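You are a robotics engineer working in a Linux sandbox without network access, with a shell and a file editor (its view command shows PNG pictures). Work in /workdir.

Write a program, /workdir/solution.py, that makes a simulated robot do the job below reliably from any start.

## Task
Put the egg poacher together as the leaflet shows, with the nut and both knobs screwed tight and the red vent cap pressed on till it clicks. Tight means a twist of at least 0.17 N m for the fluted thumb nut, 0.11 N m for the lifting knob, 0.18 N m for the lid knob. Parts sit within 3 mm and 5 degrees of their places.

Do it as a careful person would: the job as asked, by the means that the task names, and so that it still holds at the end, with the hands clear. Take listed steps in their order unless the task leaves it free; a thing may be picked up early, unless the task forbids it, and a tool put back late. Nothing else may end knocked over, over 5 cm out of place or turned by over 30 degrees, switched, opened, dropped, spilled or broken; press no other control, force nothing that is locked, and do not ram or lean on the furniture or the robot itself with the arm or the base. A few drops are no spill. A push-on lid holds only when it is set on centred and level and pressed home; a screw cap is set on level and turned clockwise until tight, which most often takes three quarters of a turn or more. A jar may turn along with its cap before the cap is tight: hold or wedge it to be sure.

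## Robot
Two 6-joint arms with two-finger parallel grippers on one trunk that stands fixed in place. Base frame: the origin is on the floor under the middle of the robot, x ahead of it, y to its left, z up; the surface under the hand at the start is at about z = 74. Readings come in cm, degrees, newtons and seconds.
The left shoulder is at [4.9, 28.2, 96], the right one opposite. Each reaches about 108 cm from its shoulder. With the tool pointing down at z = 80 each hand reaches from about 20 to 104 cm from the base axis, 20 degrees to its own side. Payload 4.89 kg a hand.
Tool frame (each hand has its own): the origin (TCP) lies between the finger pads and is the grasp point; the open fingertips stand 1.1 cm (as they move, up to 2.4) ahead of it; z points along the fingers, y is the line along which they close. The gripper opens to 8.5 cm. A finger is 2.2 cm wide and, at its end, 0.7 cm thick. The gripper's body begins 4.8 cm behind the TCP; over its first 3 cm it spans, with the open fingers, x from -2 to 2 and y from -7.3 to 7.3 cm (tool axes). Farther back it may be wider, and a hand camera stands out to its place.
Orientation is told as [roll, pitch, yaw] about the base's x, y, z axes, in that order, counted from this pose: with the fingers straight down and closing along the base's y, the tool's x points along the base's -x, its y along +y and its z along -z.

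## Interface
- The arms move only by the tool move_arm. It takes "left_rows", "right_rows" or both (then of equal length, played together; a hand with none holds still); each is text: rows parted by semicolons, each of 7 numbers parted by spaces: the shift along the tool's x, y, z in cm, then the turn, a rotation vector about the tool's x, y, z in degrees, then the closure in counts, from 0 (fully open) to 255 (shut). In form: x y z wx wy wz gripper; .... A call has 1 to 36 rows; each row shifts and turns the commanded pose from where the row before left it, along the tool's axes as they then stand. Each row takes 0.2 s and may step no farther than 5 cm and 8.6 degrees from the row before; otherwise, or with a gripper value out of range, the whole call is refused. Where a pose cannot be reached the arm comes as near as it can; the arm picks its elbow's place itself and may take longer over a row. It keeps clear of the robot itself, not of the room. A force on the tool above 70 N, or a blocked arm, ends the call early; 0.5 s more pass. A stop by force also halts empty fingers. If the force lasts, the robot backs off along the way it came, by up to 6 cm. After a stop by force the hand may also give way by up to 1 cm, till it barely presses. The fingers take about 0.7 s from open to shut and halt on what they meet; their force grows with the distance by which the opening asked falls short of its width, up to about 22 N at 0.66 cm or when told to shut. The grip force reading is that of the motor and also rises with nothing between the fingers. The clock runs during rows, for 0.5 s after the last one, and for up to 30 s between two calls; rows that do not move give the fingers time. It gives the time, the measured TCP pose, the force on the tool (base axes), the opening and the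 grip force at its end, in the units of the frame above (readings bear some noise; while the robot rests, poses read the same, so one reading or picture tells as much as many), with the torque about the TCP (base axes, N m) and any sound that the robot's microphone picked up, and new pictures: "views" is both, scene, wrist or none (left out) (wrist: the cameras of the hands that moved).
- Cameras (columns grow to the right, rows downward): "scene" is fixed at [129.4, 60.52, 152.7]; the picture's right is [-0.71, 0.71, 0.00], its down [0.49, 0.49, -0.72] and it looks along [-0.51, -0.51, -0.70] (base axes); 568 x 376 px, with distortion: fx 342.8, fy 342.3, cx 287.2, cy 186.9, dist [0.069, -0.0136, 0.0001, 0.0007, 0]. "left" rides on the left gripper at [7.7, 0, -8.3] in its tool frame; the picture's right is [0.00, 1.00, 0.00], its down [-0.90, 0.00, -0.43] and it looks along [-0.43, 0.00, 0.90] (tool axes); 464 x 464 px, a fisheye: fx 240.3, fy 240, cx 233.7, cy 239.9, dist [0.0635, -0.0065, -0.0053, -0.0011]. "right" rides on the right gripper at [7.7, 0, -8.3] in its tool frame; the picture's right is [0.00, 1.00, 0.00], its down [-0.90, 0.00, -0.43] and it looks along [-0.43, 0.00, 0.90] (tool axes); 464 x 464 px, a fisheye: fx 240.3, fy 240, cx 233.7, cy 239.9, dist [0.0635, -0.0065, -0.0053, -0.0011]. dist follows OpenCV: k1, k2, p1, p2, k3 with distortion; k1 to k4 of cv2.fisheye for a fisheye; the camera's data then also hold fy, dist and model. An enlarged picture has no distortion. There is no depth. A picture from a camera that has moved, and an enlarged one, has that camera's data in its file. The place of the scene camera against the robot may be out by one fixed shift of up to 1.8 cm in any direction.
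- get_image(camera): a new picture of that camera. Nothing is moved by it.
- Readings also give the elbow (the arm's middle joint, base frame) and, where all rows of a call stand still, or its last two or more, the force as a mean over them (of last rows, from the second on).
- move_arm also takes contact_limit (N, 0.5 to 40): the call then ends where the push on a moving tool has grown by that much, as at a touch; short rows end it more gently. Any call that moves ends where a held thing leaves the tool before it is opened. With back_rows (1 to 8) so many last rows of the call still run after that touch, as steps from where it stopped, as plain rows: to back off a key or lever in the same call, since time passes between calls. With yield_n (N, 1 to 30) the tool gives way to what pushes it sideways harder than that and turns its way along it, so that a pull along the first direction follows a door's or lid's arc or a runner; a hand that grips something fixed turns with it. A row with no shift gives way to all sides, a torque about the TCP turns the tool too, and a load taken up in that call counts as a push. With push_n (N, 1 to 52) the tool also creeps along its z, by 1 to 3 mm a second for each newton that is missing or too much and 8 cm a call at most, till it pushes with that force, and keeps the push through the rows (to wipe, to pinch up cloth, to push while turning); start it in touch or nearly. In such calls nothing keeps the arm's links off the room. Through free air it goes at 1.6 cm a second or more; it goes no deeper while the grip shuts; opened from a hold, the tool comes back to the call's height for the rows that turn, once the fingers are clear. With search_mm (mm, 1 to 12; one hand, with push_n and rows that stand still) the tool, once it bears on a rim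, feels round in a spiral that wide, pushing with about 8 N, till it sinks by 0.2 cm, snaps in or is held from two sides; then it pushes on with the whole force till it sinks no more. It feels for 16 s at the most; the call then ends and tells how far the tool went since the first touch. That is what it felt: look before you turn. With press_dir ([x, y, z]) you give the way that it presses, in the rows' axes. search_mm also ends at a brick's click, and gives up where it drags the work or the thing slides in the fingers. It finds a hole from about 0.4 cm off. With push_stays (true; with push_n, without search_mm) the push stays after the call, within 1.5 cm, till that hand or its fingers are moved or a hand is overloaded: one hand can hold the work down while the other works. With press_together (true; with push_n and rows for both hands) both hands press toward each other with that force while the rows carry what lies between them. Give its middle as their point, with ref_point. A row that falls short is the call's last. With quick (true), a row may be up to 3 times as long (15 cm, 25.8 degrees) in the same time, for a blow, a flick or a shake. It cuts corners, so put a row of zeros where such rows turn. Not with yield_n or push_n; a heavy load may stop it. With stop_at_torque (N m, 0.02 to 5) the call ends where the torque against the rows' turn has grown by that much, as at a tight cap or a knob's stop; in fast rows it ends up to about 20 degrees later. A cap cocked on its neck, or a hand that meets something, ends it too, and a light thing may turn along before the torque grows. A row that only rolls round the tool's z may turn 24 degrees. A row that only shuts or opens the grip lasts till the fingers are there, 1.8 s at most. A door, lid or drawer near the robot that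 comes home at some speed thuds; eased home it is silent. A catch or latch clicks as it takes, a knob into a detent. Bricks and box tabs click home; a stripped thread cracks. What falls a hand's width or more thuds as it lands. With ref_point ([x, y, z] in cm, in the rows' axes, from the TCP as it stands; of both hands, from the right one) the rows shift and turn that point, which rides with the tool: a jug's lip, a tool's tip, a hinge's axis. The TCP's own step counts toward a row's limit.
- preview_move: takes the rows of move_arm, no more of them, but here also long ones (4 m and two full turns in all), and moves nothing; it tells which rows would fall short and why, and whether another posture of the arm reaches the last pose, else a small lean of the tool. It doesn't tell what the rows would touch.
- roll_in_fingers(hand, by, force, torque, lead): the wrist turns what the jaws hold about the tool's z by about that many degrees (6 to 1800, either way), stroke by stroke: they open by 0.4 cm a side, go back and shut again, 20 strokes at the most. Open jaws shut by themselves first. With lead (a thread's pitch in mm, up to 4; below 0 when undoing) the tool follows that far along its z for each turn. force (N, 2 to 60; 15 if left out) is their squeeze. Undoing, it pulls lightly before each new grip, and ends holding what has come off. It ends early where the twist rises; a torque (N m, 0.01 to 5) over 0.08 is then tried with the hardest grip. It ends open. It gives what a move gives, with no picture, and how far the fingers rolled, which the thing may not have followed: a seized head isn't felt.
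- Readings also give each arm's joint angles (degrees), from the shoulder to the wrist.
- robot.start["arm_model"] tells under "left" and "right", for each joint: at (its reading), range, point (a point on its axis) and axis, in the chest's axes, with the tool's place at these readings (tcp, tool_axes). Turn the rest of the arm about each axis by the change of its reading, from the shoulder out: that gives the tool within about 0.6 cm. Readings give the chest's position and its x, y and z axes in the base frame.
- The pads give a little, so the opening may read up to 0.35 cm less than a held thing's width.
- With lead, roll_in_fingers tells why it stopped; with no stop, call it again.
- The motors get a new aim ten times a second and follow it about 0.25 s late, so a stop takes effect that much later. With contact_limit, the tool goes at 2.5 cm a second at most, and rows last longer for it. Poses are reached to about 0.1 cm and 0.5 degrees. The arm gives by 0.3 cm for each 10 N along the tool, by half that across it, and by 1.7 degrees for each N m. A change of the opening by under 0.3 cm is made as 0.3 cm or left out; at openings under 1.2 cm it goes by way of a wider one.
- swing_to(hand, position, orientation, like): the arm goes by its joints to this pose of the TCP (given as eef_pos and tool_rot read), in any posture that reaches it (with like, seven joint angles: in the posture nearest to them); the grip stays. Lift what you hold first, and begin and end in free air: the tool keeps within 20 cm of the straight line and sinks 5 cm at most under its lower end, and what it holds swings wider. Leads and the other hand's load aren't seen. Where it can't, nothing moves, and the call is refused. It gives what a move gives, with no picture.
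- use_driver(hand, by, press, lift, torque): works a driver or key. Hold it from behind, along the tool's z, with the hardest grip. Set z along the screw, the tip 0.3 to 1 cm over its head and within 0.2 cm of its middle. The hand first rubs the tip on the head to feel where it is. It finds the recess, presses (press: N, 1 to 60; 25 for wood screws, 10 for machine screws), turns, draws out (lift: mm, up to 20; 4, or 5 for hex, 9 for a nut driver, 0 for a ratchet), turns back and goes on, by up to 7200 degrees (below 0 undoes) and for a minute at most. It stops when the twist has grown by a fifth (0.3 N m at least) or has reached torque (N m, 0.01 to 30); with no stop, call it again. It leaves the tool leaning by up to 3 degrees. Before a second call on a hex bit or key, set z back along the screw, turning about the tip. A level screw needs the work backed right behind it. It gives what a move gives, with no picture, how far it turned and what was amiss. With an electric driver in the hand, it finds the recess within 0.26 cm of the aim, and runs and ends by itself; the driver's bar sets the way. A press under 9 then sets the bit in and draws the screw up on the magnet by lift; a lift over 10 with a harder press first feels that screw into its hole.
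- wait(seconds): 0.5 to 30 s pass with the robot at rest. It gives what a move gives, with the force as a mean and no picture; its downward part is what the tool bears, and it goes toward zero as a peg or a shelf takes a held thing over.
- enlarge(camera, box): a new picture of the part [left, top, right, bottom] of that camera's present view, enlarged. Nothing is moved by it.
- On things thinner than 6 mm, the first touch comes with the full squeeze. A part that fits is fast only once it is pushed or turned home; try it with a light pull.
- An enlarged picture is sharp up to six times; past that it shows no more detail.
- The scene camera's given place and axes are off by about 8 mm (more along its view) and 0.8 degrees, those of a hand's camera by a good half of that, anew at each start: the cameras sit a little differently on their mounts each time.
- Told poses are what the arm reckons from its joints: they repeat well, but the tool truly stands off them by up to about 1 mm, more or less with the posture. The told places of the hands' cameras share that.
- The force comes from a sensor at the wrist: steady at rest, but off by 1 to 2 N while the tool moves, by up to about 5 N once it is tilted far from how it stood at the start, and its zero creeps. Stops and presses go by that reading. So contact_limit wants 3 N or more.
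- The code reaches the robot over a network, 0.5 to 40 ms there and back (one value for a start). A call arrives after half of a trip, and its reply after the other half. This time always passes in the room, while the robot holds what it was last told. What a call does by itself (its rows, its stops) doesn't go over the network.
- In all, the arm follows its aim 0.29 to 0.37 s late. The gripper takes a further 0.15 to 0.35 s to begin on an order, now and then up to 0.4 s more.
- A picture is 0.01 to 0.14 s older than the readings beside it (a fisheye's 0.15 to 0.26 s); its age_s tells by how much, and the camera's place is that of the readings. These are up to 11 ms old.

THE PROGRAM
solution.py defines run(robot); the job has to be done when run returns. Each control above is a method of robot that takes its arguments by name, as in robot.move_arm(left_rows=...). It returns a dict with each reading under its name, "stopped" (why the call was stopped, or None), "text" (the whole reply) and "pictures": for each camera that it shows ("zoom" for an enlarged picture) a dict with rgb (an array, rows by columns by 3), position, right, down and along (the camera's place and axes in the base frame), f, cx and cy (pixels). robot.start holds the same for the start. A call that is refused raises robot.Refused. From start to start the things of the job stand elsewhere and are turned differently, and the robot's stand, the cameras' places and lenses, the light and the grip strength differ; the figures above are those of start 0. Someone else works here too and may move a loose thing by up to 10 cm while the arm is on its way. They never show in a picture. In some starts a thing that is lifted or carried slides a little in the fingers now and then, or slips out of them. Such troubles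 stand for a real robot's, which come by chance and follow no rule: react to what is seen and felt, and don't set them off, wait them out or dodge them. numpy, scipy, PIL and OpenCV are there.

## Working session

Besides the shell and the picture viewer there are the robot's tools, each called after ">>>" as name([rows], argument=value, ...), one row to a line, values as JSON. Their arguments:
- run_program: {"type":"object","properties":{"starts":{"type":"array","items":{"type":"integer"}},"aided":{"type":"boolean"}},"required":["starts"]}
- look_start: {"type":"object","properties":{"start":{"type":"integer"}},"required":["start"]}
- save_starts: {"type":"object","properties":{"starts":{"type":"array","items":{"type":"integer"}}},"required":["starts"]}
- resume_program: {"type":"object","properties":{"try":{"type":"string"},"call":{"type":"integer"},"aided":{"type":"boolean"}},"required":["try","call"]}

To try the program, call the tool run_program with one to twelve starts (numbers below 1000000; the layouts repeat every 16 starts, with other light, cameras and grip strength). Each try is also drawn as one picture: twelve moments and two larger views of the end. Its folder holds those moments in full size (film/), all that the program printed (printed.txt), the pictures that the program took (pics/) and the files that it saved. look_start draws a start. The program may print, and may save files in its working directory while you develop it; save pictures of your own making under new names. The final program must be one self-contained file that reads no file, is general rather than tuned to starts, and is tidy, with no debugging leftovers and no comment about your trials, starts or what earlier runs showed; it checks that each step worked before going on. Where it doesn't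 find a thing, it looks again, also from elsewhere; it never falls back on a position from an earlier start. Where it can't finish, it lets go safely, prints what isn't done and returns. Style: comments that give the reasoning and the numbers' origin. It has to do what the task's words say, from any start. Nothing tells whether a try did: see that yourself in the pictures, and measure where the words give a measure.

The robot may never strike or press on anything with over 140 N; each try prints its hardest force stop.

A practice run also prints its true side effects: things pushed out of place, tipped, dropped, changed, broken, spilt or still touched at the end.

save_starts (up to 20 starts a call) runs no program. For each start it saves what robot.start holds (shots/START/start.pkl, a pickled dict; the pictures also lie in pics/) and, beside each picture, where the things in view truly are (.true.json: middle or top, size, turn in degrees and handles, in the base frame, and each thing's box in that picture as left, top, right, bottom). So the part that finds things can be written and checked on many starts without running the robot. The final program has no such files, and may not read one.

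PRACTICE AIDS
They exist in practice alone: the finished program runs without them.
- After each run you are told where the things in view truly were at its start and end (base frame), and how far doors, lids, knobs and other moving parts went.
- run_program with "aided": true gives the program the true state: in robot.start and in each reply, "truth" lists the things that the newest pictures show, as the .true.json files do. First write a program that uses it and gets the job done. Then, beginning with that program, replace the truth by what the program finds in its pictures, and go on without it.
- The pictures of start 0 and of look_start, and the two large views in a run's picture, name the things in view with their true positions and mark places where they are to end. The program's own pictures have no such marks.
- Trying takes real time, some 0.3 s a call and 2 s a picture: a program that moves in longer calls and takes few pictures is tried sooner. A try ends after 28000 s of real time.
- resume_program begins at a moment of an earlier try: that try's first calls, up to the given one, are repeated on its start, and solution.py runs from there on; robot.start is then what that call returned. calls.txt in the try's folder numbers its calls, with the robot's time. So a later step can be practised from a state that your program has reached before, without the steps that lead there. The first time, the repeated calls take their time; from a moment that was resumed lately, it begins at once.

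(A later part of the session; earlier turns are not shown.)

>>> resume_program(try="044_start95", call=307)

```text
start 95: the program ran to its end; ended at 596 s after 11 calls; force stops 0; side effects: po lifter is still touched; picture: runs/057_start95/film.png
truly, at the start (base frame, cm): poacher pan middle [79.0, -2.2, 77.5], turned 90.0 degrees; pan handle middle [97.0, -4.9, 74.8], turned -102.0 degrees; three-armed trivet middle [53.1, 40.7, 76.9], turned -118.0 degrees; cup plate middle [53.3, -35.4, 74.9], turned 2.0 degrees; poaching cup middle [66.9, 7.6, 76.4], turned 164.0 degrees; poaching cup middle [101.5, 14.1, 76.4], turned 81.0 degrees; poaching cup middle [78.8, 29.5, 76.4], turned 118.0 degrees; poaching cup middle [97.5, 26.0, 76.4], turned 115.0 degrees; poacher lid middle [92.7, -29.8, 77.4], turned -170.0 degrees; finger guard middle [71.7, -27.0, 74.6], turned 128.0 degrees; fluted thumb nut middle [99.5, 42.8, 75.2], turned 20.0 degrees; lifting knob middle [72.6, 37.5, 75.2], turned -145.0 degrees; lid knob middle [69.9, -42.3, 75.5], turned -144.0 degrees; vent cap middle [82.8, 21.7, 74.8], turned -8.0 degrees; leaflet middle [50.7, -1.4, 87.3], turned 90.0 degrees
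truly, at the end (base frame, cm): poacher pan middle [79.0, -2.2, 77.5], turned 90.0 degrees; pan handle middle [79.2, 13.9, 79.4], turned 89.0 degrees; three-armed trivet middle [79.7, -6.8, 77.4], turned -152.0 degrees; cup plate middle [78.8, -5.1, 78.6], turned -1.0 degrees; poaching cup middle [66.9, 7.6, 76.4], turned 164.0 degrees; poaching cup middle [101.5, 14.1, 76.4], turned 81.0 degrees; poaching cup middle [78.8, 29.5, 76.4], turned 118.0 degrees; poaching cup middle [97.5, 26.0, 76.4], turned 115.0 degrees; poacher lid middle [92.7, -29.8, 77.4], turned -170.0 degrees; finger guard middle [71.7, -27.0, 74.6], turned 128.0 degrees; fluted thumb nut middle [79.1, 8.6, 81.4], turned 4.0 degrees; lifting knob middle [78.8, -5.0, 81.4], turned 27.0 degrees; lid knob middle [69.9, -42.3, 75.5], turned -144.0 degrees; vent cap middle [82.8, 21.7, 74.8], turned -8.0 degrees; leaflet middle [50.7, -1.4, 87.3], turned 90.0 degrees
start [78.88, -5.06, 83.23] [4.2, -3.2, 2.9] None [0.19, 0.14, -0.01] 2.56 None
wait [78.89, -5.04, 83.23] [1.8, -1.4, 3.4] [2.58, -2.0, 3.37] [0.17, 0.14, -0.01] 2.56 None
up [78.89, -5.04, 83.23] [1.3, -1.1, 0.6] [1.68, -1.31, 1.22] [0.16, 0.1, -0.05] 2.56 None
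wait [78.89, -5.04, 83.23] [1.4, -1.0, 0.5] [1.37, -1.17, 0.63] [0.16, 0.14, -0.04] 2.56 None
up [78.89, -5.04, 83.23] [1.3, -1.5, -2.4] [1.36, -1.26, -1.84] [0.22, 0.13, -0.04] 2.56 None
wait [78.89, -5.04, 83.23] [1.2, -1.2, -2.5] [1.06, -1.12, -2.36] [0.18, 0.16, -0.03] 2.56 None
up [78.86, -5.04, 83.29] [0.9, -0.7, -3.1] [0.98, -0.97, -3.08] [0.08, 0.09, -0.02] 2.56 None
wait [78.86, -5.04, 83.29] [0.7, -0.7, -3.1] [0.96, -0.97, -3.07] [0.08, 0.04, -0.01] 2.56 None
up [78.9, -5.04, 83.38] [1.3, -0.7, -3.6] [1.2, -0.85, -3.14] [0.08, 0.15, -0.01] 2.56 None
wait [78.9, -5.04, 83.38] [1.3, -0.8, -2.9] [1.22, -0.86, -3.16] [0.09, 0.14, -0.01] 2.56 None
down [78.87, -4.99, 83.23] [3.3, -1.7, 2.3] [2.86, -1.39, 1.7] [0.14, 0.23, -0.01] 2.56 None
wait [78.86, -4.99, 83.23] [3.0, -1.5, 2.7] [3.27, -1.54, 2.55] [0.13, 0.16, -0.01] 2.56 None
```

>>> resume_program(try="044_start95", call=566)

```text
start 95: the program ran to its end; ended at 1110 s after 11 calls; force stops 0; side effects: po knob is still touched; picture: runs/058_start95/film.png
truly, at the start (base frame, cm): poacher pan middle [79.0, -2.2, 77.5], turned 90.0 degrees; pan handle middle [97.0, -4.9, 74.8], turned -102.0 degrees; three-armed trivet middle [53.1, 40.7, 76.9], turned -118.0 degrees; cup plate middle [53.3, -35.4, 74.9], turned 2.0 degrees; poaching cup middle [66.9, 7.6, 76.4], turned 164.0 degrees; poaching cup middle [101.5, 14.1, 76.4], turned 81.0 degrees; poaching cup middle [78.8, 29.5, 76.4], turned 118.0 degrees; poaching cup middle [97.5, 26.0, 76.4], turned 115.0 degrees; poacher lid middle [92.7, -29.8, 77.4], turned -170.0 degrees; finger guard middle [71.7, -27.0, 74.6], turned 128.0 degrees; fluted thumb nut middle [99.5, 42.8, 75.2], turned 20.0 degrees; lifting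 knob middle [72.6, 37.5, 75.2], turned -145.0 degrees; lid knob middle [69.9, -42.3, 75.5], turned -144.0 degrees; vent cap middle [82.8, 21.7, 74.8], turned -8.0 degrees; leaflet middle [50.7, -1.4, 87.3], turned 90.0 degrees
truly, at the end (base frame, cm): poacher pan middle [79.0, -2.2, 77.5], turned 89.0 degrees; pan handle middle [79.2, 13.9, 79.4], turned 89.0 degrees; three-armed trivet middle [79.8, -6.7, 77.4], turned -151.0 degrees; cup plate middle [78.9, -5.0, 78.6], turned -1.0 degrees; poaching cup middle [82.6, -1.3, 77.8], turned 45.0 degrees; poaching cup middle [75.3, -1.3, 77.8], turned 136.0 degrees; poaching cup middle [75.2, -8.6, 77.8], turned -138.0 degrees; poaching cup middle [82.7, -8.8, 77.8], turned -45.0 degrees; poacher lid middle [78.8, -4.9, 83.7], turned 88.0 degrees; finger guard middle [78.8, -4.8, 85.8], turned 141.0 degrees; fluted thumb nut middle [79.1, 8.6, 81.4], turned 4.0 degrees; lifting knob middle [78.9, -5.0, 80.8], turned -121.0 degrees; lid knob middle [78.8, -4.9, 88.4], turned 91.0 degrees; vent cap middle [82.8, 21.7, 74.8], turned -8.0 degrees; leaflet middle [50.7, -1.4, 87.3], turned 90.0 degrees
start [78.82, -4.9, 89.97] [0.1, 0.3, 3.6] None [-0.03, -0.02, 0.05] 3.97 None
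wait [78.82, -4.9, 89.97] [0.0, 0.3, 4.0] [0.05, 0.2, 3.8] [-0.03, -0.04, 0.04] 3.97 None
up [78.82, -4.9, 89.97] [0.2, 0.3, 0.6] [0.16, 0.39, 1.21] [-0.01, -0.02, -0.01] 3.97 None
wait [78.82, -4.9, 89.97] [-0.1, 0.1, 0.2] [-0.15, 0.25, 0.42] [-0.01, -0.03, -0.01] 3.97 None
up [78.83, -4.91, 89.98] [-0.6, 0.1, -2.6] [-0.2, 0.27, -2.11] [-0.01, -0.07, 0.0] 3.97 None
wait [78.83, -4.91, 89.98] [-0.4, 0.1, -2.7] [-0.4, 0.18, -2.6] [-0.02, -0.02, 0.01] 3.97 None
up [78.85, -4.92, 90.02] [-0.3, 0.1, -3.7] [-0.25, 0.16, -3.71] [-0.02, -0.06, 0.02] 3.97 None
wait [78.85, -4.92, 90.02] [-0.4, 0.2, -3.4] [-0.26, 0.18, -3.71] [-0.02, -0.06, 0.02] 3.97 None
up [78.86, -4.9, 90.16] [-0.5, 0.4, -3.6] [-0.31, 0.27, -3.74] [-0.06, -0.06, 0.01] 3.97 None
wait [78.86, -4.9, 90.15] [-0.4, 0.3, -3.8] [-0.35, 0.29, -3.78] [-0.03, -0.06, 0.01] 3.97 None
down [78.84, -4.85, 89.94] [-0.5, 0.9, 2.5] [-0.71, 0.35, 1.87] [-0.03, -0.04, 0.02] 3.97 None
wait [78.84, -4.85, 89.94] [-0.4, 0.4, 2.6] [-0.45, 0.66, 2.72] [0.05, -0.02, 0.02] 3.97 None
```

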